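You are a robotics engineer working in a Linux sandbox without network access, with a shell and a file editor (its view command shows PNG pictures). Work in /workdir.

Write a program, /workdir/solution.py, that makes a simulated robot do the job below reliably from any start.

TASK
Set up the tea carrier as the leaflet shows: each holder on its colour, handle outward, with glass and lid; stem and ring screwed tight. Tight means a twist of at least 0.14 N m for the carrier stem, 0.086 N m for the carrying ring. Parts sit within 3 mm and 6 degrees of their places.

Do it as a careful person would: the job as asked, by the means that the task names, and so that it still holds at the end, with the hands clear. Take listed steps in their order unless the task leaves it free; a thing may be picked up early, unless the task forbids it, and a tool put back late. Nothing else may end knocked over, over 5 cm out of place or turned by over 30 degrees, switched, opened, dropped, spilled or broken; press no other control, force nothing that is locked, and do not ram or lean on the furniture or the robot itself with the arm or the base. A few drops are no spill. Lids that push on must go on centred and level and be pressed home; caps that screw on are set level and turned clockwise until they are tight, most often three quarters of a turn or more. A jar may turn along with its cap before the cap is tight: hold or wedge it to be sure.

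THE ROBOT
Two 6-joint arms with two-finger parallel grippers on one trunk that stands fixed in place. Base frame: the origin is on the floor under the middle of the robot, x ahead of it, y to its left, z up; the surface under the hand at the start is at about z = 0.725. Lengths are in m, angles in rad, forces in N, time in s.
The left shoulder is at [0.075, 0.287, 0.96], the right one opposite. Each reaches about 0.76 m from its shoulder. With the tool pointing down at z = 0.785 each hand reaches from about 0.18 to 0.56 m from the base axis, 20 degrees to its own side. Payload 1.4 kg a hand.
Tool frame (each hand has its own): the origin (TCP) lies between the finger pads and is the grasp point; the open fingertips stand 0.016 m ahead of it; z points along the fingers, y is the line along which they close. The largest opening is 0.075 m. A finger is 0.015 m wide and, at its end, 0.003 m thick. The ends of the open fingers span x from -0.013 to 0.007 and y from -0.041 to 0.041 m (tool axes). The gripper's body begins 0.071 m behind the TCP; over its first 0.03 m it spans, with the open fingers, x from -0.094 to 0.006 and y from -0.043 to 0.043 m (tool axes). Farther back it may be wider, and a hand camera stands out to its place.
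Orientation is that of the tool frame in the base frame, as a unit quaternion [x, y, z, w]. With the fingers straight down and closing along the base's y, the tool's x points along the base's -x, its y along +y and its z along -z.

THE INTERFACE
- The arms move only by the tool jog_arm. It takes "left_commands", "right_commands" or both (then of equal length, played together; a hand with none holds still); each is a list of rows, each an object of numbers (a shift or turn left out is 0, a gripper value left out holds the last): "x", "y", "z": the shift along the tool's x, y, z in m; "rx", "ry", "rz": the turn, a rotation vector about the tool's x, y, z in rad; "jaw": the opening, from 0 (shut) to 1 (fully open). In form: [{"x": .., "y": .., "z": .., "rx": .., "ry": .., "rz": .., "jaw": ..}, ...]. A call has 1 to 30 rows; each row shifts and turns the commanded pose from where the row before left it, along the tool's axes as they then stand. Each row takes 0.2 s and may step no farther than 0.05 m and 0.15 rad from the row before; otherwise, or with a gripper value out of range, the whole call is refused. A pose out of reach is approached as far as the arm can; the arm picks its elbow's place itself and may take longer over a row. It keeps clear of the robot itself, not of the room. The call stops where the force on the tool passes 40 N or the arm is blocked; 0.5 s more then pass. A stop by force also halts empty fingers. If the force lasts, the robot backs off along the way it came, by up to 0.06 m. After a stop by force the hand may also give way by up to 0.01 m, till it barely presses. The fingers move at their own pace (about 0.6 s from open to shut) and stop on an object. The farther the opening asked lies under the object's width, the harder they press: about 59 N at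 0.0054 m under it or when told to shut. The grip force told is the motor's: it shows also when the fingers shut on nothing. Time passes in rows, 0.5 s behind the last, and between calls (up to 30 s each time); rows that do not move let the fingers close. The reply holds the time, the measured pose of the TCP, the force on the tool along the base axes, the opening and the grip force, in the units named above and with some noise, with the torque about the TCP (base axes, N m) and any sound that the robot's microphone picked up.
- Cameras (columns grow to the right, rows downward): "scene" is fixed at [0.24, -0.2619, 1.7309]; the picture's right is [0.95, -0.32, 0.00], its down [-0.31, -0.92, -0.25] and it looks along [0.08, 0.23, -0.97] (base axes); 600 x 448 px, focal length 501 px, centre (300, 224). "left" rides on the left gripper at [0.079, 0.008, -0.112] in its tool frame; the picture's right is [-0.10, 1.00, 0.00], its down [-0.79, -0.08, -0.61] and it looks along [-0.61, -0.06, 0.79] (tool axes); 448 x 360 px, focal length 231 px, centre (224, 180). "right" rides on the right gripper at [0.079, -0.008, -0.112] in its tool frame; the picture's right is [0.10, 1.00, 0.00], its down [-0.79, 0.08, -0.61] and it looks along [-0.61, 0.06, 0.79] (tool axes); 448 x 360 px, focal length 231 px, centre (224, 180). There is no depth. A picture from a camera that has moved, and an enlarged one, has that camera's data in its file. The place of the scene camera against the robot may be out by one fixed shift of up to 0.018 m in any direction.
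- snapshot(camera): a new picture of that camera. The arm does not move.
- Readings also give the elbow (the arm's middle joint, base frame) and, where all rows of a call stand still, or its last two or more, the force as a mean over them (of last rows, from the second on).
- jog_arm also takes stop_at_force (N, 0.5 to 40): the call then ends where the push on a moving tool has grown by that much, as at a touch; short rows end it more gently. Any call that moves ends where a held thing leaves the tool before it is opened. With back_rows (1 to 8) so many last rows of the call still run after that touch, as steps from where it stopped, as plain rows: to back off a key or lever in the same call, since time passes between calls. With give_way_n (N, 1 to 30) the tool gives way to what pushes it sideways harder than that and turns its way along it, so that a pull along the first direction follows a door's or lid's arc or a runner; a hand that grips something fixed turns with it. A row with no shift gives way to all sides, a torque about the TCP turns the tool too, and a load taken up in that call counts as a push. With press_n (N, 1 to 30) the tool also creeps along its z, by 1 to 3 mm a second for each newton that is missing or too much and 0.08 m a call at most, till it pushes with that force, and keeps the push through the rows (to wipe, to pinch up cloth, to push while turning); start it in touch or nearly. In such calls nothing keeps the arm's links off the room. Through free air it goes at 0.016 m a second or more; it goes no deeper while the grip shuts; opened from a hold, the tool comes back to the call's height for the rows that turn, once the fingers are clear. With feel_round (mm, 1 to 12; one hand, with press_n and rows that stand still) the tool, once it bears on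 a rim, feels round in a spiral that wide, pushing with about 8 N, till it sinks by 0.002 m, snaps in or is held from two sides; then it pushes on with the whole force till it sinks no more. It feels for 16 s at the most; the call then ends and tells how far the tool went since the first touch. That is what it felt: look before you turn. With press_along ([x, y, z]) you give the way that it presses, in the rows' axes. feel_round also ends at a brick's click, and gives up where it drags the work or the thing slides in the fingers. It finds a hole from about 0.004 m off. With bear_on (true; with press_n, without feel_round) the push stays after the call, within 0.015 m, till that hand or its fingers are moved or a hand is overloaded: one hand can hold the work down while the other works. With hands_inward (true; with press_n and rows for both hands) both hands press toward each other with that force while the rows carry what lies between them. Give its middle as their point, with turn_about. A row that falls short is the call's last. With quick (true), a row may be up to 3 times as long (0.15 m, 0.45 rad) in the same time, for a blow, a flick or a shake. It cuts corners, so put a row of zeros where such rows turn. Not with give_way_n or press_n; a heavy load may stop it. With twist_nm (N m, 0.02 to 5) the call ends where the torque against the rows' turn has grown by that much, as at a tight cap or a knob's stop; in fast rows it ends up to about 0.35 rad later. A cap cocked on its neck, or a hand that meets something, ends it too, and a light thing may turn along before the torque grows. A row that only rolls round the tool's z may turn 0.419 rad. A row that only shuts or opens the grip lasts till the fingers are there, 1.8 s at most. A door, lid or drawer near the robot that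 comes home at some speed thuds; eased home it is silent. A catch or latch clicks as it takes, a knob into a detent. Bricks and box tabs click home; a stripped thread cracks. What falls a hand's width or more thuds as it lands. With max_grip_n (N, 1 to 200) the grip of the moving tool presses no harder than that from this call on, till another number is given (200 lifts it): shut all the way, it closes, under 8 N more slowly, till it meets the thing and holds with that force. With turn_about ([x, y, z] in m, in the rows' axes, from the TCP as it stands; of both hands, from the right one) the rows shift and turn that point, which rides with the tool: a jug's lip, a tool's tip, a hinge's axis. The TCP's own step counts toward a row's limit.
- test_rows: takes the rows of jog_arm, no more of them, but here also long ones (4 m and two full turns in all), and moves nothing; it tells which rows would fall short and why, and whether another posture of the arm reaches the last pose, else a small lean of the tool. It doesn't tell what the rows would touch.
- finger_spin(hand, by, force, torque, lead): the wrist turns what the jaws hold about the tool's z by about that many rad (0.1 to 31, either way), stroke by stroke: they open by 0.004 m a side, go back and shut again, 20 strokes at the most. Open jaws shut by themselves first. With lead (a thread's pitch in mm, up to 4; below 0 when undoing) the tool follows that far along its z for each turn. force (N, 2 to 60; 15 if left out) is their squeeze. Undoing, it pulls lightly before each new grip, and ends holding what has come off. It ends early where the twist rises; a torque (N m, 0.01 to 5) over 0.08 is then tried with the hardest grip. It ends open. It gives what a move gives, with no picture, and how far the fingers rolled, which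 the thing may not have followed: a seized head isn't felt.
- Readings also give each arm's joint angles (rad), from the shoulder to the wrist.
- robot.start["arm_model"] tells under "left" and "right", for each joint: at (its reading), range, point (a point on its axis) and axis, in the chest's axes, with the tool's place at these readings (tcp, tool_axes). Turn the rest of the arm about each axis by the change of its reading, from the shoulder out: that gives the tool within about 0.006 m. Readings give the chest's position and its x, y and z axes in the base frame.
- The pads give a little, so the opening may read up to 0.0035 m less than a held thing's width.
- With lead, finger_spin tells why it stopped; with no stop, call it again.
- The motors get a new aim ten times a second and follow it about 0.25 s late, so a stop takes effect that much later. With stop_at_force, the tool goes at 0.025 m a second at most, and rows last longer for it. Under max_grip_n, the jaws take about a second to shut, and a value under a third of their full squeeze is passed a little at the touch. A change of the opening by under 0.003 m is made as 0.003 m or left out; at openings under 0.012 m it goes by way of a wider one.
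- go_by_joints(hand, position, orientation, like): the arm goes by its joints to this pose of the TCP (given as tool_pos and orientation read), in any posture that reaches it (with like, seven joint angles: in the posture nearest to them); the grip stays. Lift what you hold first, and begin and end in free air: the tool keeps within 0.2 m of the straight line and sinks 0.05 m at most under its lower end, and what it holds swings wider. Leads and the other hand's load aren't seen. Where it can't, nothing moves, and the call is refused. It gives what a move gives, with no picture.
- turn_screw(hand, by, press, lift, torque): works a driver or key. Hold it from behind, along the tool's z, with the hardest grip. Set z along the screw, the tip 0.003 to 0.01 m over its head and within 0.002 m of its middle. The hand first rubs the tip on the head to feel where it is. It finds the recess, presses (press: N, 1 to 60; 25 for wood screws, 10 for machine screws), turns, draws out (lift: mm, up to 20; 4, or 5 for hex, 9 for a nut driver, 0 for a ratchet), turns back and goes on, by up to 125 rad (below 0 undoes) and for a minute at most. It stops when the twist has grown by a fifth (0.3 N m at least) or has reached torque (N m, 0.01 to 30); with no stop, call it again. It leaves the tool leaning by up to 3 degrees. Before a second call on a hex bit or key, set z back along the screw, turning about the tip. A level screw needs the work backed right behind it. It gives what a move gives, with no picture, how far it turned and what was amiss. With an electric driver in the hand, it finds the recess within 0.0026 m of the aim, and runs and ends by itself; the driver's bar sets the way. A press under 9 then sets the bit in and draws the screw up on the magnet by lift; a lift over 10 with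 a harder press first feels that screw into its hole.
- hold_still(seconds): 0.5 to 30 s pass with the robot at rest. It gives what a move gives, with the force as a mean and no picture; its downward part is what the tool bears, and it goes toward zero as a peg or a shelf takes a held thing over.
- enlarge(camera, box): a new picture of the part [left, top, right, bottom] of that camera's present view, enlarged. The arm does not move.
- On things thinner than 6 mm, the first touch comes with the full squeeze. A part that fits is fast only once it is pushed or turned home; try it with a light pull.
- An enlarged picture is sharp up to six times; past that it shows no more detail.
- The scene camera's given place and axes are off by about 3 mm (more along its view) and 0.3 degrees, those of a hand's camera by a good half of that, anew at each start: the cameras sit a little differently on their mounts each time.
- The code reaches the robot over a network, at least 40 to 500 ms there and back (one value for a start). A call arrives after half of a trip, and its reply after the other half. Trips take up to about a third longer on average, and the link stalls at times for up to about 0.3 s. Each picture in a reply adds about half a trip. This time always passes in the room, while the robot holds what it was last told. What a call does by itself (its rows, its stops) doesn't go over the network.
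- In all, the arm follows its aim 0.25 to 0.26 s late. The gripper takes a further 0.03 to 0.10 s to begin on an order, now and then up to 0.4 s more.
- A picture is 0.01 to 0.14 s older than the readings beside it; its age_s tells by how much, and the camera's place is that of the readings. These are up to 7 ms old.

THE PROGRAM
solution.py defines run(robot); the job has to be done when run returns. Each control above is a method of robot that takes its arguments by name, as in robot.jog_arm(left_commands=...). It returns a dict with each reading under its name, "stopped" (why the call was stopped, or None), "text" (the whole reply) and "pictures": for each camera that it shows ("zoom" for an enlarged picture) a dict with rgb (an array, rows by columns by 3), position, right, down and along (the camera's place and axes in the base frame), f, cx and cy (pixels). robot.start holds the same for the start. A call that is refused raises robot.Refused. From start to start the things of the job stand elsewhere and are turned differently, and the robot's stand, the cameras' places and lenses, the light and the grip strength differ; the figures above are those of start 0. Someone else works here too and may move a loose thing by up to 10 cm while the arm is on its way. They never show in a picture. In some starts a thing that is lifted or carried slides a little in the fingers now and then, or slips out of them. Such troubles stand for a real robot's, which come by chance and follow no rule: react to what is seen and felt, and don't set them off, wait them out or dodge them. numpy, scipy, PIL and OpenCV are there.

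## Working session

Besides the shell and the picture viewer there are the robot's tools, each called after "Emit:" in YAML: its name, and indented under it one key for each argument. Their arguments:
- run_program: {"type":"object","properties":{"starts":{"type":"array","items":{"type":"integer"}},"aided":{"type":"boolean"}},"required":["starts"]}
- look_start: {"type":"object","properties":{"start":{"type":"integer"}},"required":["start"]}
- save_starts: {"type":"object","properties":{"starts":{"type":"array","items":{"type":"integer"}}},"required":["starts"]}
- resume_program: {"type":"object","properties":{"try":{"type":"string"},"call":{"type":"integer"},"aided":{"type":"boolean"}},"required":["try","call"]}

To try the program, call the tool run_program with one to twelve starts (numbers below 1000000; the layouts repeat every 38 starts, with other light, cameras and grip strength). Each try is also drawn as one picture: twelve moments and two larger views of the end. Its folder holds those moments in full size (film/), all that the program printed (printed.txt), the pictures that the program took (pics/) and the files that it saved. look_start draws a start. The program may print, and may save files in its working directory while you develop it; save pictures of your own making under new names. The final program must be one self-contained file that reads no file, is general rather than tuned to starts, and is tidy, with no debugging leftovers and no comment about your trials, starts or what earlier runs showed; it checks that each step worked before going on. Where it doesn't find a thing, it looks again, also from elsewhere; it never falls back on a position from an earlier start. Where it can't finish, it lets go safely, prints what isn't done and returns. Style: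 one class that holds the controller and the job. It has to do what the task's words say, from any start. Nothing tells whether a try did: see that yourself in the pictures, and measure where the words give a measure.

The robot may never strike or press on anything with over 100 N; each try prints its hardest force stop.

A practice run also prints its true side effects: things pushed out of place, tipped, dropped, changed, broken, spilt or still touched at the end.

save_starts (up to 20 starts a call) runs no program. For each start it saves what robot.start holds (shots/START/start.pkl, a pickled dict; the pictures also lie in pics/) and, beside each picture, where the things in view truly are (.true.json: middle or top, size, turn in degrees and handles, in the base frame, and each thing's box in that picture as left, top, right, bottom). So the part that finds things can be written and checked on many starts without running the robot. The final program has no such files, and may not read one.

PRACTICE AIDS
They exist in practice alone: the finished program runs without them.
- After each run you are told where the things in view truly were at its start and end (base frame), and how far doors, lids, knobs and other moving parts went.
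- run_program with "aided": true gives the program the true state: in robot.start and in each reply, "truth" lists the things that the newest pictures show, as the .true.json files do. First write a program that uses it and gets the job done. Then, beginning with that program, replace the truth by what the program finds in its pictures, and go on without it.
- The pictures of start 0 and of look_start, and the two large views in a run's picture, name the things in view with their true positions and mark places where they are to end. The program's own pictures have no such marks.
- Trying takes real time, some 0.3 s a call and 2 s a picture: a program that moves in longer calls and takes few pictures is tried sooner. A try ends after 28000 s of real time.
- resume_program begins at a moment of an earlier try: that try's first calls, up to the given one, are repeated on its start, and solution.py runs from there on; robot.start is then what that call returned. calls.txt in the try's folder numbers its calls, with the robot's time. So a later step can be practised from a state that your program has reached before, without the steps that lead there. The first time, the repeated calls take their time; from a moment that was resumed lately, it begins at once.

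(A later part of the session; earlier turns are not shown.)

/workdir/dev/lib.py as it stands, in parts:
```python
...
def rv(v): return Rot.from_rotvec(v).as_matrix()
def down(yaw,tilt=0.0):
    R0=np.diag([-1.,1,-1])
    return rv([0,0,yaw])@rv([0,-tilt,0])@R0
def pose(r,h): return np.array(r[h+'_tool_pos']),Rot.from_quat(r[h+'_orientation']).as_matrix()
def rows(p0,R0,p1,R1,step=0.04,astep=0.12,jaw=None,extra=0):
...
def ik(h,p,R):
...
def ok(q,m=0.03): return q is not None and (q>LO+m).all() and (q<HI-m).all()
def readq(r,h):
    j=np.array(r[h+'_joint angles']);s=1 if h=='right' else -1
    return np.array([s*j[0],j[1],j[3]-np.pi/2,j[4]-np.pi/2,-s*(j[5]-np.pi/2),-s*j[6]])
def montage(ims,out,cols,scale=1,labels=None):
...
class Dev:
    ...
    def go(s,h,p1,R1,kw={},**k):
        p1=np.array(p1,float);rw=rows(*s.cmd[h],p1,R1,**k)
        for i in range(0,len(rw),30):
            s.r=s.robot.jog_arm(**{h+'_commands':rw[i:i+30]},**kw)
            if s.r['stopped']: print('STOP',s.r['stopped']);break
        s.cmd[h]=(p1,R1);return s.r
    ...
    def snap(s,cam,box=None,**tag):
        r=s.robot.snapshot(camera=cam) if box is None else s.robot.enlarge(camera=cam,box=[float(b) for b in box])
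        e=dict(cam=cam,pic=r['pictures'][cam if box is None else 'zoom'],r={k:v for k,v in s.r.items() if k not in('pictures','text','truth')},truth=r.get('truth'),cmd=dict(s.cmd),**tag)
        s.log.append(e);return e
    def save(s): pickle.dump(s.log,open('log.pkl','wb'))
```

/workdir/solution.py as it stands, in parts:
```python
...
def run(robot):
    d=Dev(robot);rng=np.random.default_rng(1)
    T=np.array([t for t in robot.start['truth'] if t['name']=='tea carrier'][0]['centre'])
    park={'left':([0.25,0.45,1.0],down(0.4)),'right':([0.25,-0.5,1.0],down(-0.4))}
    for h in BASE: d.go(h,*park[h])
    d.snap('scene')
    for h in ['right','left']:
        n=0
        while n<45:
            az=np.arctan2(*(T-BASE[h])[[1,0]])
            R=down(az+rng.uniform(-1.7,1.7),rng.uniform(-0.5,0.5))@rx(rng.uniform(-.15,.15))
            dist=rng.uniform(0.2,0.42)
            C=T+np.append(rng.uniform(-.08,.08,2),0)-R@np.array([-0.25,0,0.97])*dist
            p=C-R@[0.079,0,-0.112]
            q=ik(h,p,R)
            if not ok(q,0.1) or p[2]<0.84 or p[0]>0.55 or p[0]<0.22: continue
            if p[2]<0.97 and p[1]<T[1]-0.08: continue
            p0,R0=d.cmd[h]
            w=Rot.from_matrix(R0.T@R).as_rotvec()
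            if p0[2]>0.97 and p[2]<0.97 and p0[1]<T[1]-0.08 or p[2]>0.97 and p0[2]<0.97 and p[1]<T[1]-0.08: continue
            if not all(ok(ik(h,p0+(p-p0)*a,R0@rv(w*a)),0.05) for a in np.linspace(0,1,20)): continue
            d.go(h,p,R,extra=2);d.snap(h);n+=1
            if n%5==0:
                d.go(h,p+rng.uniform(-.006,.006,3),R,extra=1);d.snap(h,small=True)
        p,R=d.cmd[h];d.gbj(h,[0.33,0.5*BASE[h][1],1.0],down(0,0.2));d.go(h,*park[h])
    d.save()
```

View /workdir/dev/m.png

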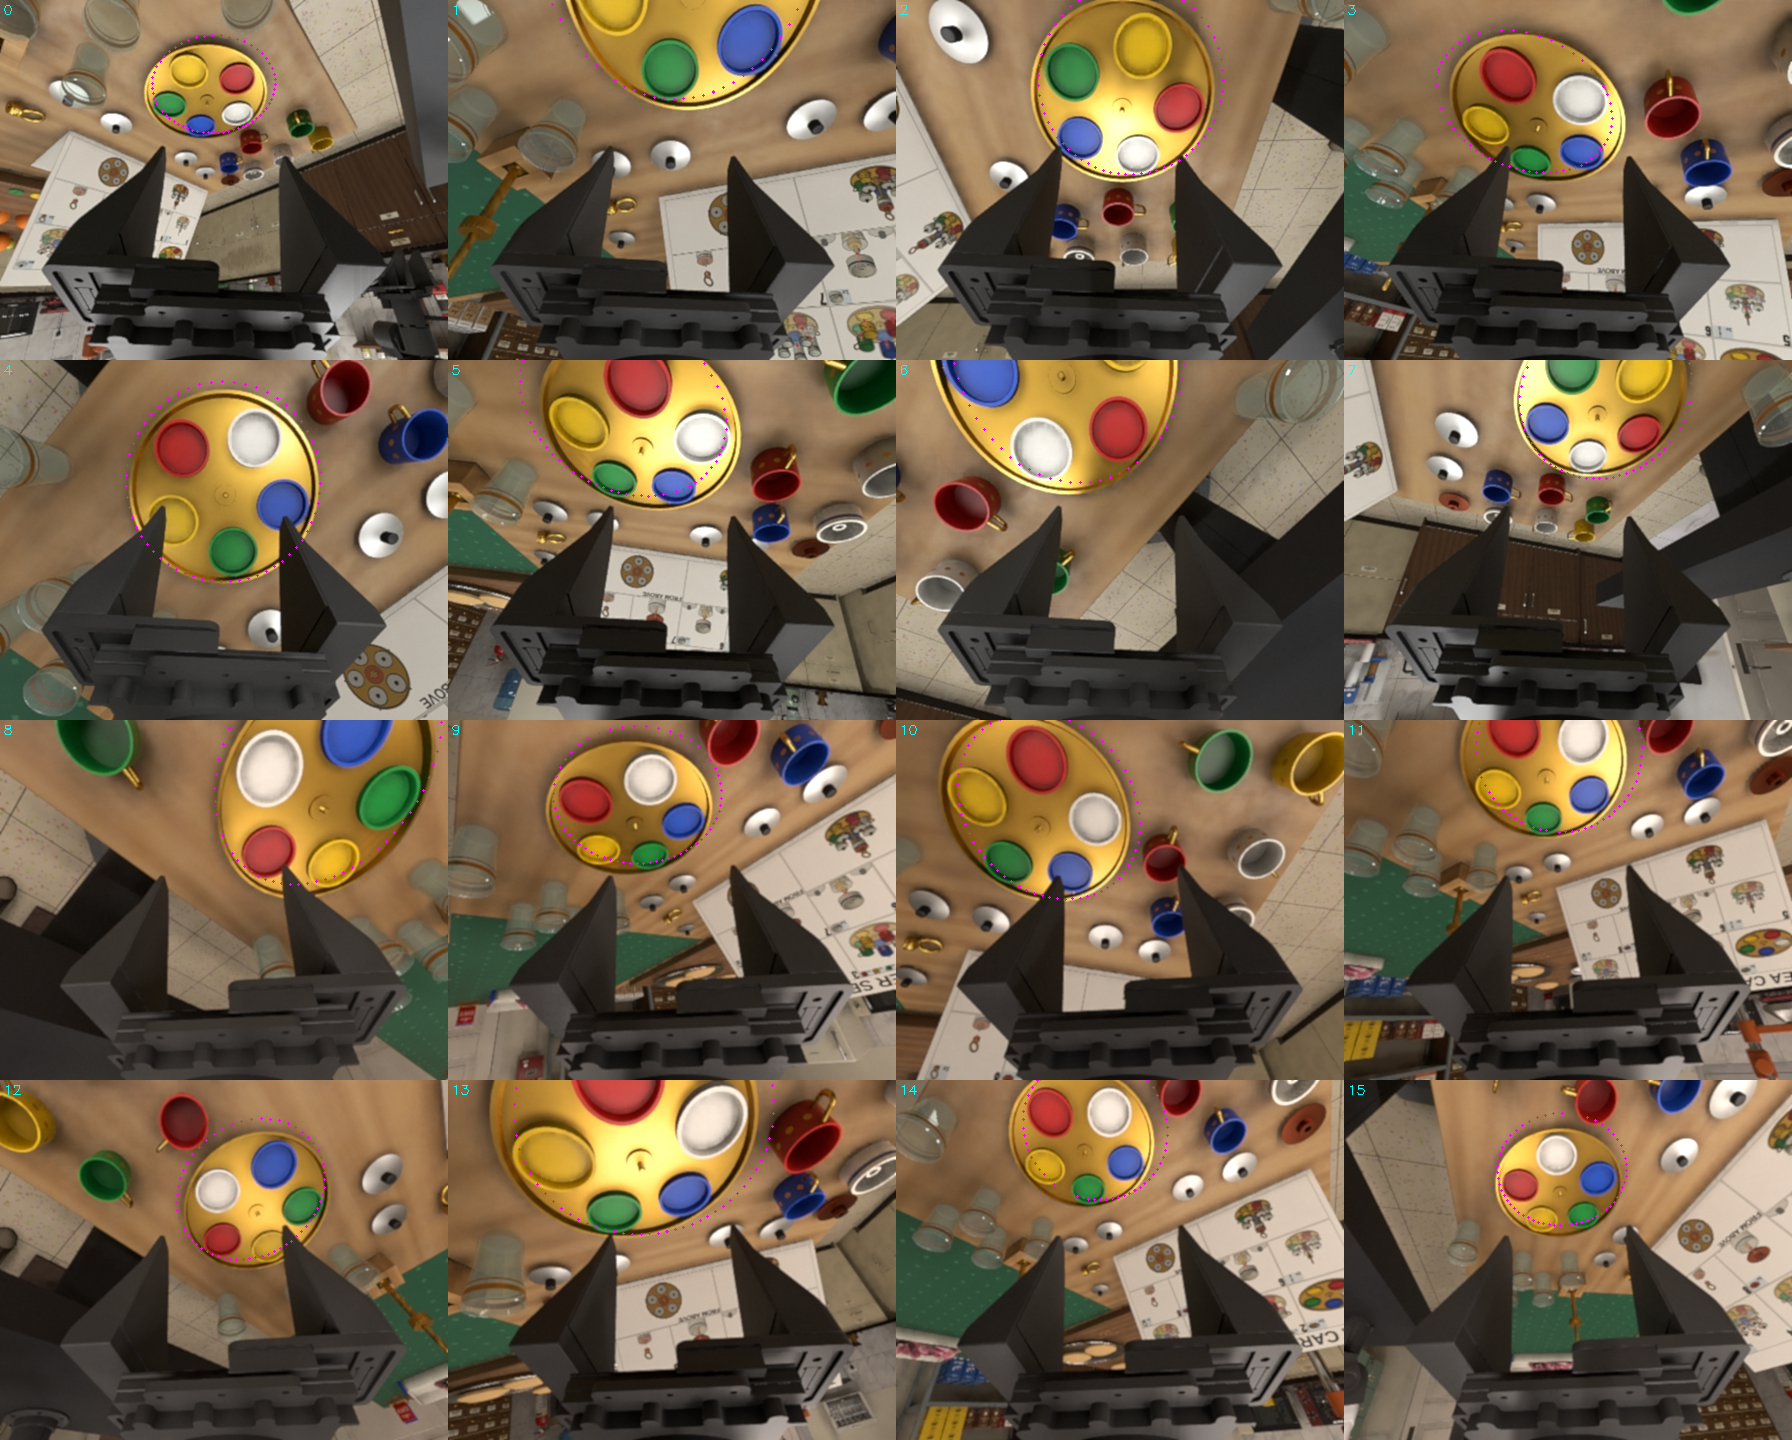

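```bash
cd /workdir
cat > dev/vis0.py <<'E'
import numpy as np,cv2
from lib import *
class View:
    def __init__(s,pic):
        s.rgb=pic['rgb'];s.C=np.array(pic['position'],float)
        R=np.array([pic['right'],pic['down'],pic['along']],float).T
        U,_,Vt=np.linalg.svd(R);s.R=U@Vt
        s.f=pic['f'];s.c=np.array([pic['cx'],pic['cy']])-0.5
        s.img=cv2.GaussianBlur(np.sqrt(s.rgb.astype(np.float32)/255),(0,0),0.6)
    def proj(s,X,C=None,R=None):
        c=(X-(s.C if C is None else C))@(s.R if R is None else R)
        return c[...,:2]/np.maximum(c[...,2:],1e-3)*s.f+s.c
    def ray(s,uv):
        d=np.concatenate([(np.asarray(uv,float)-s.c)/s.f,np.ones(np.shape(uv)[:-1]+(1,))],-1)@s.R.T
        return d
    def plane(s,uv,z):
        d=s.ray(uv);return s.C+d*((z-s.C[2])/d[...,2:])
    def search(s,uv,n,w,sig):
        k=np.arange(-w-1,w+1.01,0.5);t=np.stack([-n[:,1],n[:,0]],1)
        prof=0
        for o in(-1,0,1):
            P=(uv+o*t)[:,None]+k[None,:,None]*n[:,None]
            prof=prof+cv2.remap(s.img,P[...,0].astype(np.float32),P[...,1].astype(np.float32),cv2.INTER_LINEAR,borderMode=cv2.BORDER_REPLICATE)/3
        g=np.linalg.norm(prof[:,2:]-prof[:,:-2],axis=2);k=k[1:-1]
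        a,b,c=g[:,:-2],g[:,1:-1],g[:,2:];k=k[1:-1]
        d=k+0.25*(a-c)/np.minimum(a-2*b+c,-1e-9)
        sc=np.where((b>=a)&(b>c),b/(b+0.03)*np.exp(-0.5*(k/sig)**2),0)
        i=sc.argmax(1);r=np.arange(len(i))
        return np.where(sc[r,i]>0,d[r,i],0),np.where(sc[r,i]>0,b[r,i],0)
def circle(c,r,z,n):
    a=np.arange(n)*2*np.pi/n
    return np.c_[c[0]+r*np.cos(a),c[1]+r*np.sin(a),a*0+z],np.c_[-np.sin(a),np.cos(a),a*0]
def grip_mask():
    m=np.zeros((360,448),np.uint8)
    cv2.fillPoly(m,[np.array([[165,135],[178,160],[178,245],[272,245],[272,160],[285,135],[420,250],[420,360],[30,360],[30,250]])],1)
    return m
E
cat > dev/cal0.py <<'E'
import pickle,sys,glob
sys.path.insert(0,'/workdir/dev')
from vis0 import *
from scipy.optimize import least_squares
np.set_printoptions(precision=3,suppress=True,linewidth=200)
L=pickle.load(open(sys.argv[1],'rb'))
car=[t for t in L[0]['truth'] if t['name']=='tea carrier'][0]
T=np.array(car['centre'][:2]+[0.725]);yaw=np.radians(car['yaw'])
GM=grip_mask()
G=dict(rc=.0655,ro=.0288,ri=.0258,zs=.011,Ro=.104,Ri=.1005,zr=.012)
ANG=dict(red=-72,yellow=0,green=72,blue=144,white=216)
def socks(G): return {k:G['rc']*np.array([np.cos(yaw+np.radians(a)),np.sin(yaw+np.radians(a))]) for k,a in ANG.items()}
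def model(G):
    cs=[circle([0,0],G['Ro'],G['zr'],120),circle([0,0],G['Ri'],G['zr'],120)]
    for c in socks(G).values(): cs+=[circle(c,G['ro'],G['zs'],40),circle(c,G['ri'],G['zs'],40)]
    return np.vstack([c[0] for c in cs])+T,np.vstack([c[1] for c in cs])
def classes(rgb):
    r,g,b=[rgb[...,i].astype(float)+5 for i in range(3)]
    return dict(red=(r>2.2*g)&(g<1.25*b),green=(g>1.25*r)&(g>1.2*b),blue=(b>1.2*r)&(b>1.1*g))
def apply(v,x,piv): Q=rv(x[3:]);return piv+Q@(v.C-piv)+x[:3],Q@v.R
out=[];ims=[]
for e in L[1:]:
    v=View(e['pic']);h=e['cam'];tcp=np.array(e['r'][h+'_tool_pos']);C0,R0=v.C.copy(),v.R.copy()
    cl={k:cv2.GaussianBlur(m.astype(np.float32),(0,0),1.5) for k,m in classes(v.rgb).items()}
    X={k:np.vstack([circle(socks(G)[k],r,.01,16)[0] for r in(.024,.034)])+T for k in cl};sg=np.repeat([1,-1],16)
    best=(-9,)
    for a in np.arange(-.12,.121,.012):
      for b in np.arange(-.12,.121,.012):
        for c in(-.05,0,.05):
            C,R=apply(v,np.r_[0,0,0,v.R@[a,b,c]],tcp);sc=0
            for k in cl:
                u=v.proj(X[k],C,R).round().astype(int);m=(u>=0).all(1)&(u<[448,360]).all(1)
                sc+=(cl[k][u[m,1],u[m,0]]*sg[m]).sum()
            if sc>best[0]: best=(sc,C,R)
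    v.C,v.R=best[1:]
    P,Tn=model(G)
    for w,sig in[(8,6),(6,4),(5,3),(4,2),(3,1.5),(3,1.5),(2,1),(2,1),(2,1)]:
        uv=v.proj(P);t=v.proj(P+1e-4*Tn)-uv;t/=np.linalg.norm(t,axis=1)[:,None];n=np.c_[-t[:,1],t[:,0]]
        ui=uv.round().astype(int);m=(ui>=2).all(1)&(ui<[446,358]).all(1);m[m]=GM[ui[m,1],ui[m,0]]==0
        d,g=v.search(uv[m],n[m],w,sig);tg=uv[m]+d[:,None]*n[m];wt=g/(g+.03)
        f=lambda x:np.r_[((v.proj(P[m],*apply(v,x,T))-tg)*n[m]).sum(1)*wt,x*[30,30,30,10,10,10]]
        x=least_squares(f,np.zeros(6),loss='cauchy',f_scale=sig/3).x;v.C,v.R=apply(v,x,T)
    res=f(x)[:-6]
    out.append(dict(h=h,C0=C0,R0=R0,C=v.C,R=v.R,e=e['r'],m=m,tg=tg,n=n[m],wt=wt,small=e.get('small'),q=np.median(abs(res)),cmd=e['cmd'][h]))
    im=cv2.resize(v.rgb,None,fx=2,fy=2,interpolation=cv2.INTER_CUBIC)
    for u in v.proj(P[m])*2+.5: im[int(round(u[1])),int(round(u[0]))]=(255,0,255)
    ims.append(im[:500])
print(np.array([o['q'] for o in out]))
pickle.dump((out,T,yaw),open(sys.argv[1].replace('log','cal'),'wb'))
montage(ims[2::18][:6],'dev/m.png',2)
E
python3 dev/cal0.py runs/006_start10/log.pkl
```

```text
[0.499 0.241 0.244 0.255 0.448 0.4   0.321 0.225 0.217 0.283 0.21  0.234 0.269 0.289 0.226 0.276 0.198 0.209 0.228 0.24  0.288 0.209 0.184 0.191 0.318 0.283 0.309 0.284 0.212 0.223 0.312 0.274 0.259
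 0.143 0.295 0.305 0.393 0.318 0.311 0.268 0.244 0.266 0.19  0.373 0.329 0.29  0.459 0.477 0.235 0.471 0.437 0.409 0.396 0.36  0.585 0.39  0.312 0.493 0.375 0.305 0.406 0.184 0.212 0.389 0.421 0.426
 0.289 0.199 0.168 0.35  0.358 0.335 0.368 0.432 0.225 0.292 0.228 0.388 0.327 0.425 0.487 0.25  0.41  0.421 0.187 0.331 0.395 0.317 0.483 0.5   0.314 0.247 0.508 0.432 0.367 0.35  0.253 0.456 0.365
 0.434 0.496 0.521 0.392 0.376 0.376 0.36  0.408 0.366]
```

View /workdir/dev/m.png

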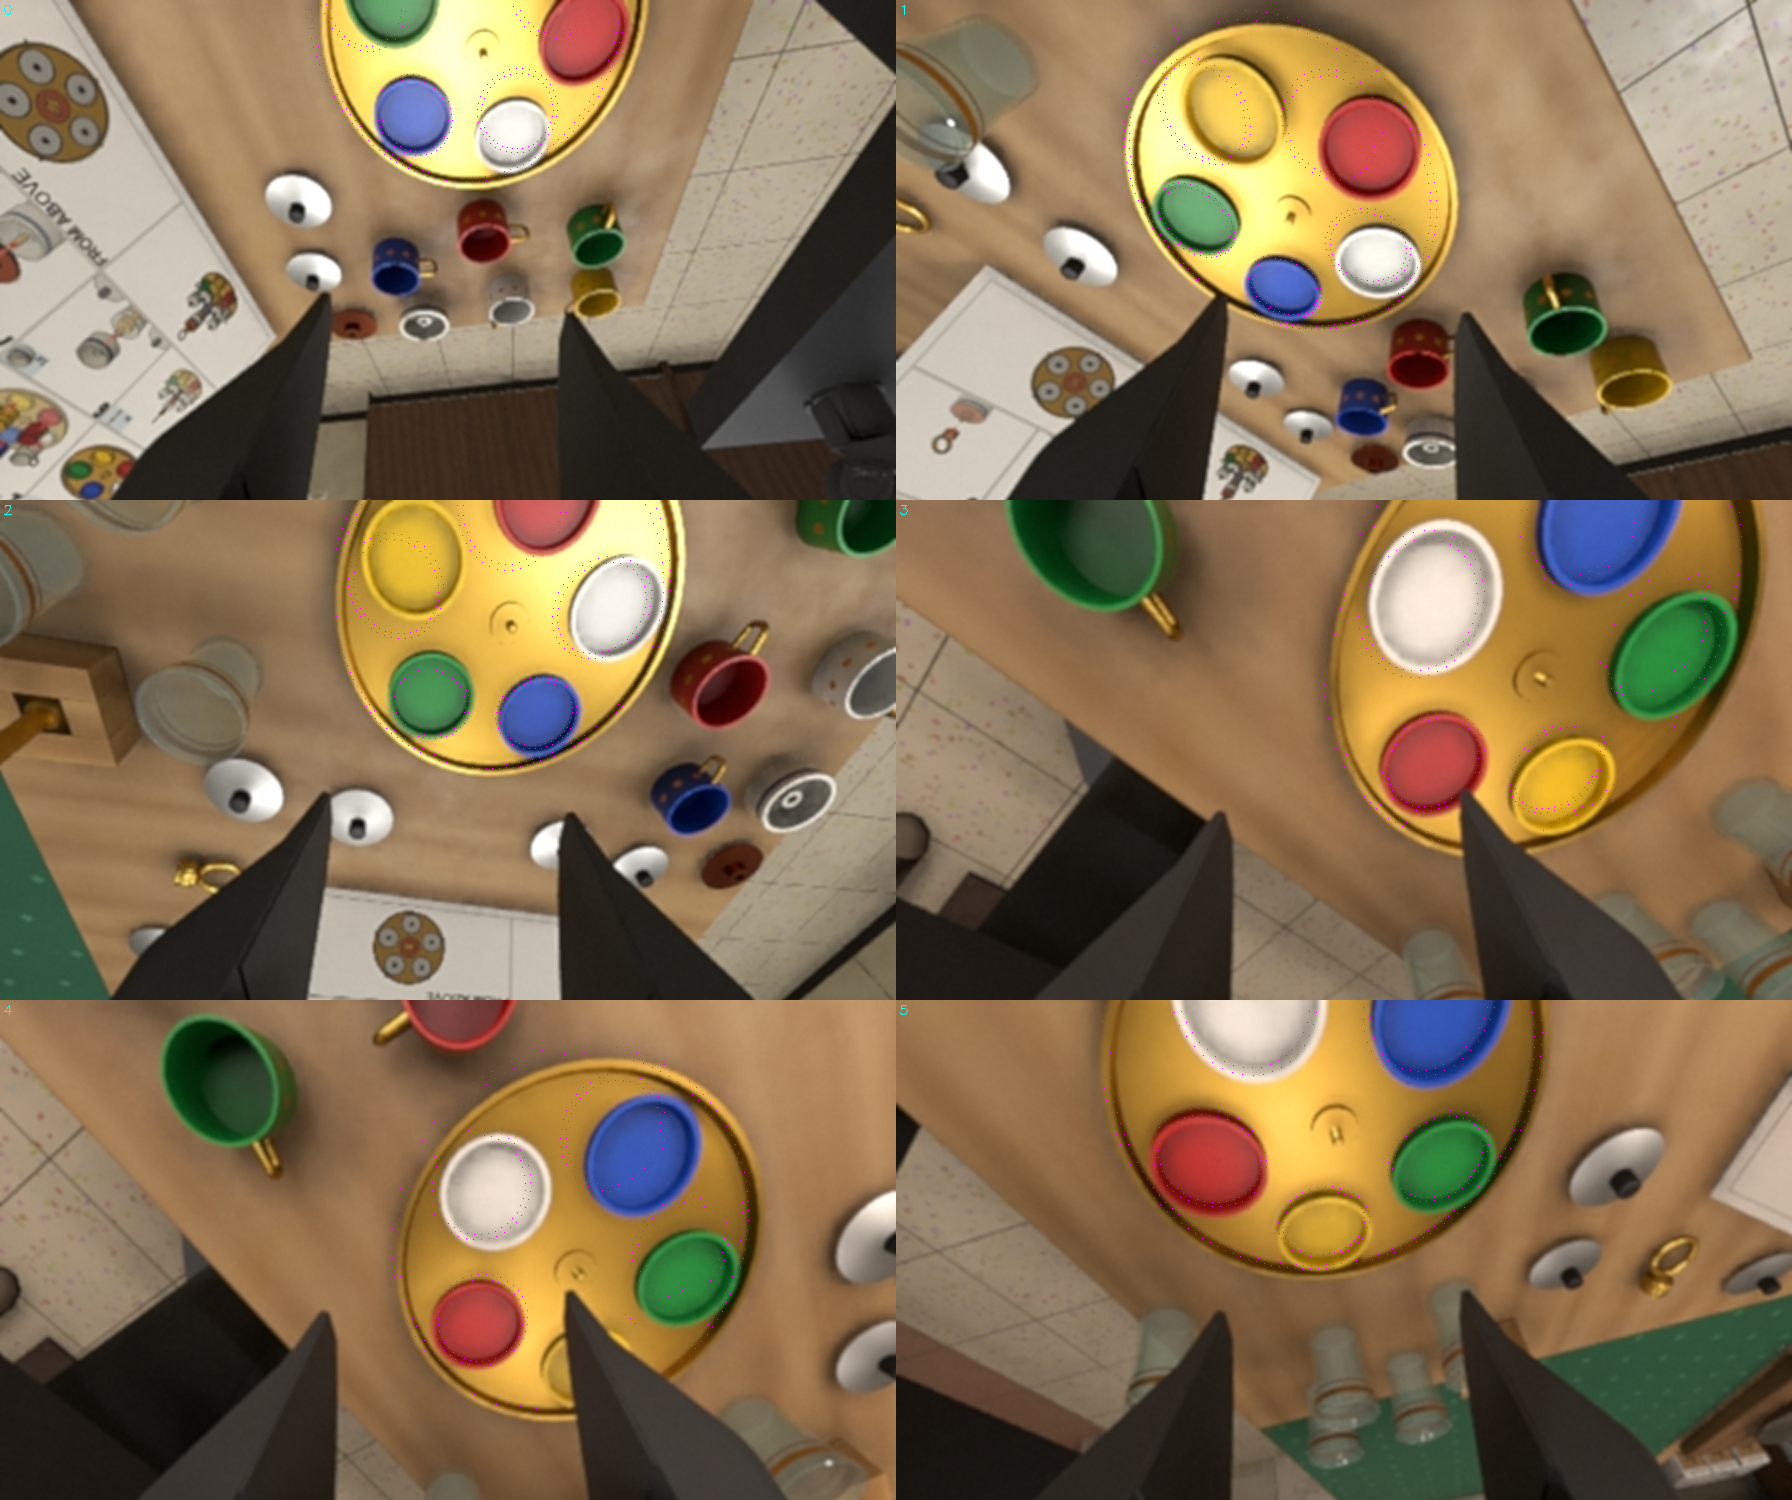

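```bash
cd /workdir; sed -i 's/ANG=dict(.*/ANG=dict(red=-90,yellow=-18,green=54,blue=126,white=198)/' dev/cal0.py; python3 dev/cal0.py runs/006_start10/log.pkl; cat > dev/cal1.py <<'E'
import pickle,sys,glob
sys.path.insert(0,'/workdir/dev')
from vis0 import *
from scipy.optimize import least_squares
np.set_printoptions(precision=2,suppress=True,linewidth=200)
out,T,yaw=pickle.load(open(sys.argv[1],'rb'))
for h in ['right','left']:
  print(h)
  for o in [o for o in out if o['h']==h][:24]:
    q=readq(o['e'],h);p,R=pose(o['e'],h)
    Q=o['R']@o['R0'].T;pt=o['C']+Q@(p-o['C0'])
    _,_,P,A=fk(h,q,True)
    J=np.vstack([np.cross(A,p-P).T,A.T])
    dq=np.linalg.solve(J,np.r_[pt-p,Rot.from_matrix(Q).as_rotvec()])
    print(np.degrees(q).round().astype(int),'dp',(pt-p)*1000,'dq',np.degrees(dq),o['m'].sum(),round(o['q'],2),o['small'] or '')
E
python3 dev/cal1.py runs/006_start10/cal.pkl
```

```text
[0.408 0.373 0.346 0.233 0.422 0.463 0.373 0.184 0.546 0.44  0.499 0.532 0.407 0.441 0.403 0.393 0.351 0.345 0.453 0.363 0.395 0.511 0.267 0.279 0.558 0.393 0.408 0.516 0.219 0.234 0.527 0.214 0.332
 0.377 0.431 0.425 0.386 0.427 0.406 0.356 0.408 0.394 0.296 0.456 0.433 0.465 0.433 0.437 0.24  0.474 0.417 0.593 0.399 0.515 0.478 0.416 0.483 0.474 0.366 0.354 0.403 0.378 0.368 0.452 0.438 0.44
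 0.4   0.338 0.465 0.433 0.339 0.356 0.302 0.448 0.341 0.37  0.45  0.481 0.393 0.403 0.248 0.385 0.402 0.412 0.363 0.459 0.38  0.512 0.486 0.485 0.395 0.546 0.517 0.423 0.414 0.451 0.371 0.371 0.406
 0.316 0.291 0.449 0.439 0.439 0.428 0.433 0.415 0.473]
right
[ 25 -14  28 -38  12  12] dp [ 2.79 -0.65 -2.77] dq [-1.59  2.91 -1.97  1.9   2.84  3.53] 640 0.41 
[ 43  12  -3 -20 -12 -60] dp [9.03 6.31 5.24] dq [ -1.3    9.22 -13.17  10.48   2.44   2.08] 640 0.37 
[ 29  37 -39 -10  15  44] dp [21.71  2.55 -3.8 ] dq [ -2.34  16.28 -26.49  17.4    4.36   5.56] 390 0.35 
[ 25  27 -10 -17   2 -47] dp [-2.55 -3.99 -1.38] dq [-1.48  1.38 -1.03  1.75  2.96  3.29] 588 0.23 
[ 32  19 -18  -9   2   0] dp [-11.69  13.61   0.32] dq [ 3.72  1.57 -2.13  2.61 -2.09 -2.07] 640 0.42 
[ 32  19 -17 -10   2   0] dp [5.66 6.74 0.56] dq [-0.07  6.51 -8.73  6.44  1.53  1.67] 640 0.46 True
[ 62  30 -12 -21 -27 -68] dp [ -0.97 -13.32 -10.68] dq [-1.49  0.43  1.59  0.44  1.96  2.84] 640 0.37 
[ 28  44 -24 -29 -10 -57] dp [-4.05 -6.94 -3.52] dq [-1.25  1.49 -1.85  2.76  2.44  2.83] 312 0.18 
[ 28  16   7 -44  17  46] dp [-1.1   1.1  -1.65] dq [ 0.04  1.8  -2.44  3.09  0.81  2.34] 486 0.55 
[ 37  30 -28 -11  -7 -35] dp [19.71 -8.85 -0.01] dq [ -4.7   10.18 -15.58  10.75   6.06   6.02] 564 0.44 
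[ 41  64 -51 -10  -6  -7] dp [ 9.78 -8.65  3.26] dq [ -2.58  14.58 -27.79  19.46   3.6    3.75] 509 0.5 
[ 41  64 -52 -10  -6  -7] dp [ 9.65 -8.62  3.64] dq [ -2.57  14.44 -27.69  19.3    3.65   3.78] 509 0.53 True
[ 43  12  10 -32 -16 -68] dp [3.81 1.46 3.28] dq [-1.35  6.34 -9.16  8.69  2.44  2.08] 628 0.41 
[ 26  21   6 -48   1  -2] dp [-6.65 -3.08  0.75] dq [ 0.12 -0.26 -0.12  1.92  0.58  3.09] 509 0.44 
[ 41  43 -24 -21  -4  39] dp [9.11 4.22 1.21] dq [ -0.49  10.64 -17.95  14.54   0.85   2.63] 574 0.4 
[ 50  31   0 -32 -15  65] dp [0.44 1.46 2.81] dq [ 0.48  5.16 -8.09  8.98 -0.95  0.45] 570 0.39 
[ 50  46 -20 -23 -10  50] dp [ 3.19 -9.11  2.22] dq [-1.61  1.33 -2.82  4.12  1.74  3.05] 555 0.35 
[ 50  45 -18 -23 -10  50] dp [ 3.18 -8.51  2.4 ] dq [-1.63  1.73 -3.51  4.69  1.86  3.  ] 551 0.35 True
[ 36  57 -44 -14  -8 -41] dp [-1.43 -2.94  1.18] dq [ -0.25   6.48 -11.87   9.63   0.6    2.13] 506 0.45 
[ 33  41 -14 -30  -6  -7] dp [-5.46 -6.47  1.34] dq [-0.39 -0.52  0.74  1.13  0.74  2.46] 557 0.36 
[ 49  19   9 -43 -11 -10] dp [  2.15 -11.32   5.09] dq [-2.58  1.94 -4.4   6.46  3.81  4.42] 625 0.4 
[ 51  52 -35 -15 -19 -81] dp [  3.29 -11.39   6.64] dq [-3.12  1.6  -4.55  4.99  5.36  3.35] 588 0.51 
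[ 52  34 -12 -25  -4  69] dp [ 8.34 -6.69  2.95] dq [-2.53  3.51 -6.81  7.3   3.08  4.43] 433 0.27 
[ 52  35 -14 -24  -4  70] dp [ 9.43 -5.9   3.35] dq [-2.64  4.01 -7.83  7.99  3.36  4.76] 426 0.28 True
left
[-54  36 -16 -29  24  85] dp [2.07 8.35 5.28] dq [ 0.11  0.2  -1.54  2.59  1.89 -1.89] 491 0.48 
[-32  42 -37 -13  -6  -4] dp [-7.8   1.63  2.65] dq [-2.07 -1.91  2.41 -0.3   4.7   0.89] 615 0.42 
[-55  26  15 -49   2 -72] dp [9.92 7.02 3.86] dq [ 1.12  1.83 -3.62  4.61  1.47 -2.11] 497 0.48 
[-61  32 -10 -28  21  56] dp [ 9.47  7.83 -0.53] dq [ 0.47  1.77 -2.33  2.33  2.62 -2.58] 620 0.47 
[-38  56 -41 -32 -12 -40] dp [0.56 4.77 3.61] dq [-1.07  2.   -4.97  5.01  4.5  -1.07] 483 0.37 
[-39  56 -39 -32 -12 -40] dp [ 2.75  3.18 -1.53] dq [-0.97  4.84 -9.25  7.85  4.   -2.16] 492 0.35 True
[-48  -6  22 -36   8  37] dp [ 9.21  3.25 -3.34] dq [-0.25  3.03 -2.42  1.56  3.06 -2.19] 613 0.4 
[-54  44 -32 -12   8 -71] dp [11.8  14.91  2.35] dq [ 2.23 -2.25  3.37 -1.59  0.1  -3.75] 591 0.38 
[-54  36 -22 -12   2 -71] dp [ 5.28 15.68 -2.74] dq [ 1.13 -4.35  7.84 -4.85  1.68 -2.55] 545 0.37 
[-43  14  17 -57   4  -4] dp [ 4.95 -0.05  0.11] dq [-1.12  3.33 -4.9   4.8   3.41 -1.55] 617 0.45 
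[-63  25  -7 -34  16  25] dp [11.09 12.92  2.26] dq [ 1.49 -0.19 -0.17  1.23  0.83 -3.81] 632 0.44 
[-63  26 -10 -33  16  25] dp [10.78 12.73  2.87] dq [ 1.44 -0.19 -0.31  1.38  0.8  -3.73] 607 0.44 True
[-38  40 -20 -41  -4  11] dp [ 1.09  5.45 -2.16] dq [-0.33  1.9  -3.3   3.76  2.31 -1.4 ] 414 0.4 
[-34  17  12 -55   2  16] dp [-1.52  4.09 -6.48] dq [-0.97  0.52  0.45  0.12  2.91 -1.3 ] 542 0.34 
[-39  43 -12 -34  -7  67] dp [0.74 3.74 3.29] dq [-0.85  1.88 -4.91  5.79  3.52 -0.11] 524 0.46 
[-47  -7  24 -43   4  -5] dp [ 7.91  2.4  -0.88] dq [-0.53  3.09 -2.96  2.38  3.08 -1.77] 638 0.43 
[-32  39 -15 -25  -5  48] dp [-4.63  5.02 -5.36] dq [-1.26 -1.88  3.62 -2.44  3.65 -0.8 ] 555 0.34 
[-32  39 -15 -24  -5  49] dp [-3.25  6.52 -5.57] dq [-1.03 -1.81  3.52 -2.39  3.76 -0.81] 555 0.36 True
[-54   7  22 -57   5  -2] dp [ 3.65  7.94 -7.99] dq [-0.65  0.73  0.91 -0.31  3.63 -1.72] 640 0.3 
[-39  42 -21 -34 -13 -43] dp [4.49 5.09 0.25] dq [-0.18  3.43 -6.29  6.18  2.45 -1.93] 565 0.45 
[-52  36  -6 -30   6 -64] dp [12.08  9.52  2.69] dq [ 1.88  1.3  -2.54  2.88  0.39 -3.29] 529 0.34 
[-48  42 -29 -31  -8 -46] dp [1.88 4.11 4.57] dq [-0.9   2.4  -5.43  5.6   3.76 -1.6 ] 392 0.37 
[-47  23  -7 -38   8  22] dp [12.46 13.35 -3.15] dq [ 2.48  1.33 -1.47  1.41 -1.22 -4.71] 483 0.45 
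[-47  21  -5 -38   8  22] dp [10.48  9.08 -2.37] dq [ 1.51  2.2  -2.9   2.54 -0.   -3.88] 510 0.48 True
```

```bash
cd /workdir; cat > solution.py <<'E'
import sys,os,time,pickle
sys.path.insert(0,'/workdir/dev')
from lib import *
def run(robot):
    d=Dev(robot)
    sp=robot.start['pictures']['scene']
    def box(pic,X,half):
        c=np.array([pic['right'],pic['down'],pic['along']])@(np.array(X)-pic['position'])
        u=c[:2]/c[2]*pic['f']+[pic['cx'],pic['cy']];w=half/c[2]*pic['f'];H,W=pic['rgb'].shape[:2]
        w=min(max(w,W/12),W/2);hh=w*H/W
        u=np.clip(u,[w,hh],[W-w,H-hh])
        return [u[0]-w,u[1]-hh,u[0]+w,u[1]+hh]
    d.go('left',[0.25,0.45,1.0],down(0.4))
    for yaw in [-0.31,1.26]:
        d.go('right',[0.40,-0.15,0.98],down(0));d.go('right',[0.40,-0.15,0.88],down(yaw),extra=2)
        d.snap('scene',box(sp,[0.40,-0.15,0.98],0.22),tag='grip')
        d.snap('scene',box(sp,[0.41,-0.15,0.92],0.11),tag='grip')
        d.snap('right',tag='grip')
    d.go('right',[0.40,-0.15,0.98],down(0))
    def look(h,X,half,tag,az,tilt,dist):
        X=np.array(X);R=down(az,tilt);C=X-R@np.array([-0.25,0,0.97])*dist;p=C-R@[0.079,0,-0.112]
        if not ok(ik(h,p,R)): print('no',tag,p);return
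        p0,R0=d.cmd[h];top=max(p0[2],p[2],0.95)
        d.go(h,[p0[0]*.9,p0[1],top],R0);d.go(h,[p[0]*.9,p[1],top],R);d.go(h,p,R,extra=2)
        e=d.snap(h,tag=tag+'_full',X=X);d.snap(h,box(e['pic'],X,half),tag=tag,X=X)
    look('right',[0.394,-0.228,0.77],0.07,'glass',0.0,0.0,0.22)
    look('right',[0.438,0.044,0.735],0.13,'tray',0.7,0.0,0.25)
    look('right',[0.438,0.044,0.735],0.04,'stud',0.7,0.6,0.25)
    look('right',[0.438,0.044,0.735],0.13,'tray',0.9,0.6,0.25)
    look('right',[0.642,-0.089,0.735],0.05,'lid',0.4,0.7,0.26)
    d.go('right',[0.3,-0.2,1.0],down(0));d.go('right',[0.25,-0.5,1.0],down(-0.4))
    look('left',[0.457,0.228,0.745],0.055,'holder',0.0,-0.2,0.2)
    look('left',[0.44,0.336,0.745],0.055,'holder',0.0,0.4,0.2)
    look('left',[0.565,0.335,0.745],0.06,'bowl',0.0,0.2,0.22)
    look('left',[0.72,0.33,0.735],0.07,'cover',0.0,0.75,0.27)
    look('left',[0.657,0.242,0.735],0.05,'lid',0.0,0.5,0.25)
    d.go('left',[0.25,0.45,1.0],down(0.4))
    d.snap('scene',box(sp,[0.438,0.044,0.735],0.12),tag='trayside')
    d.save()
E
```

```text
(no output)
```

Emit:
run_program:
  starts: [9]

```text
start 9: the program ran to its end; ended at 85 s after 56 calls; force stops 0; side effects: none; picture: runs/007_start9/film.png
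truly, at the start (base frame, m): tea carrier middle [0.438, 0.044, 0.734], turned -89.0 degrees; red glass holder middle [0.457, 0.228, 0.743], turned 35.0 degrees; small tea glass middle [0.382, -0.126, 0.764], turned 176.0 degrees; tea lid middle [0.657, 0.242, 0.738], turned -107.0 degrees; yellow glass holder middle [0.34, 0.319, 0.743], turned 13.0 degrees; small tea glass middle [0.462, -0.127, 0.764], turned 94.0 degrees; tea lid middle [0.676, 0.132, 0.738], turned -95.0 degrees; green glass holder middle [0.349, 0.222, 0.743], turned 50.0 degrees; small tea glass middle [0.537, -0.128, 0.764], turned -83.0 degrees; tea lid middle [0.627, 0.044, 0.738], turned -120.0 degrees; blue glass holder middle [0.545, 0.225, 0.743], turned 53.0 degrees; small tea glass middle [0.297, -0.174, 0.764], turned 133.0 degrees; tea lid middle [0.748, -0.226, 0.738], turned 160.0 degrees; white glass holder middle [0.44, 0.336, 0.743], turned -53.0 degrees; small tea glass middle [0.394, -0.228, 0.764], turned 63.0 degrees; tea lid middle [0.642, -0.089, 0.738], turned 25.0 degrees
truly, at the end (base frame, m): tea carrier middle [0.438, 0.044, 0.734], turned -89.0 degrees; red glass holder middle [0.457, 0.228, 0.743], turned 35.0 degrees; small tea glass middle [0.382, -0.126, 0.764], turned 176.0 degrees; tea lid middle [0.657, 0.242, 0.738], turned -107.0 degrees; yellow glass holder middle [0.34, 0.319, 0.743], turned 13.0 degrees; small tea glass middle [0.462, -0.127, 0.764], turned 94.0 degrees; tea lid middle [0.676, 0.132, 0.738], turned -95.0 degrees; green glass holder middle [0.349, 0.222, 0.743], turned 50.0 degrees; small tea glass middle [0.595, -0.149, 0.764], turned -76.0 degrees; tea lid middle [0.627, 0.044, 0.738], turned -120.0 degrees; blue glass holder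 middle [0.545, 0.225, 0.743], turned 53.0 degrees; small tea glass middle [0.297, -0.174, 0.764], turned 133.0 degrees; tea lid middle [0.748, -0.226, 0.738], turned 160.0 degrees; white glass holder middle [0.44, 0.336, 0.743], turned -53.0 degrees; small tea glass middle [0.394, -0.228, 0.764], turned 63.0 degrees; tea lid middle [0.642, -0.089, 0.738], turned 25.0 degrees
no tray [0.4506199  0.05462959 0.8655    ]
no holder [0.50171282 0.228      0.81960405]
```

```bash
cd /workdir; python3 - <<'E'
import pickle,sys,glob
sys.path.insert(0,'dev')
from vis0 import *
f=sorted(glob.glob('runs/*_start9/log.pkl'))[-1];print(f)
L=pickle.load(open(f,'rb'))
ims=[]
for e in L:
    if e['tag']=='grip' and e['cam']=='scene':
        v=View(e['pic']);p,R=pose(e['r'],'right')
        ax=0 if abs(R[:,0]@v.R[:,0])>0.7 else 1
        big=e['pic']['f']<1500;res=0.0008 if big else 0.0004
        a=(np.arange(440)-220)*res;z=(np.arange(440)-400)*res
        X=p+a[None,:,None]*R[:,ax]+z[:,None,None]*R[:,2]
        uv=v.proj(X).astype(np.float32);im=cv2.remap(v.rgb,uv[...,0],uv[...,1],cv2.INTER_LINEAR)
        im=(255*(im/255.)**0.6).astype(np.uint8)
        st=25 if big else 25
        im[400%st::st,220%st::st]=(255,0,255);im[400%st+1::st,220%st::st]=(255,0,255);cv2.circle(im,(220,400),3,(0,255,0),-1)
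        ims.append(im)
montage(ims,'dev/m.png',4)
S=[e for e in L if e['tag']!='grip' and 'full' not in e['tag']]
montage([e['pic']['rgb'] for e in S],'dev/m2.png',4,labels=[(L.index(e) if 0 else [i for i,x in enumerate(L) if x is e][0],e['tag']) for e in S])
E
```

```text
runs/007_start9/log.pkl
```

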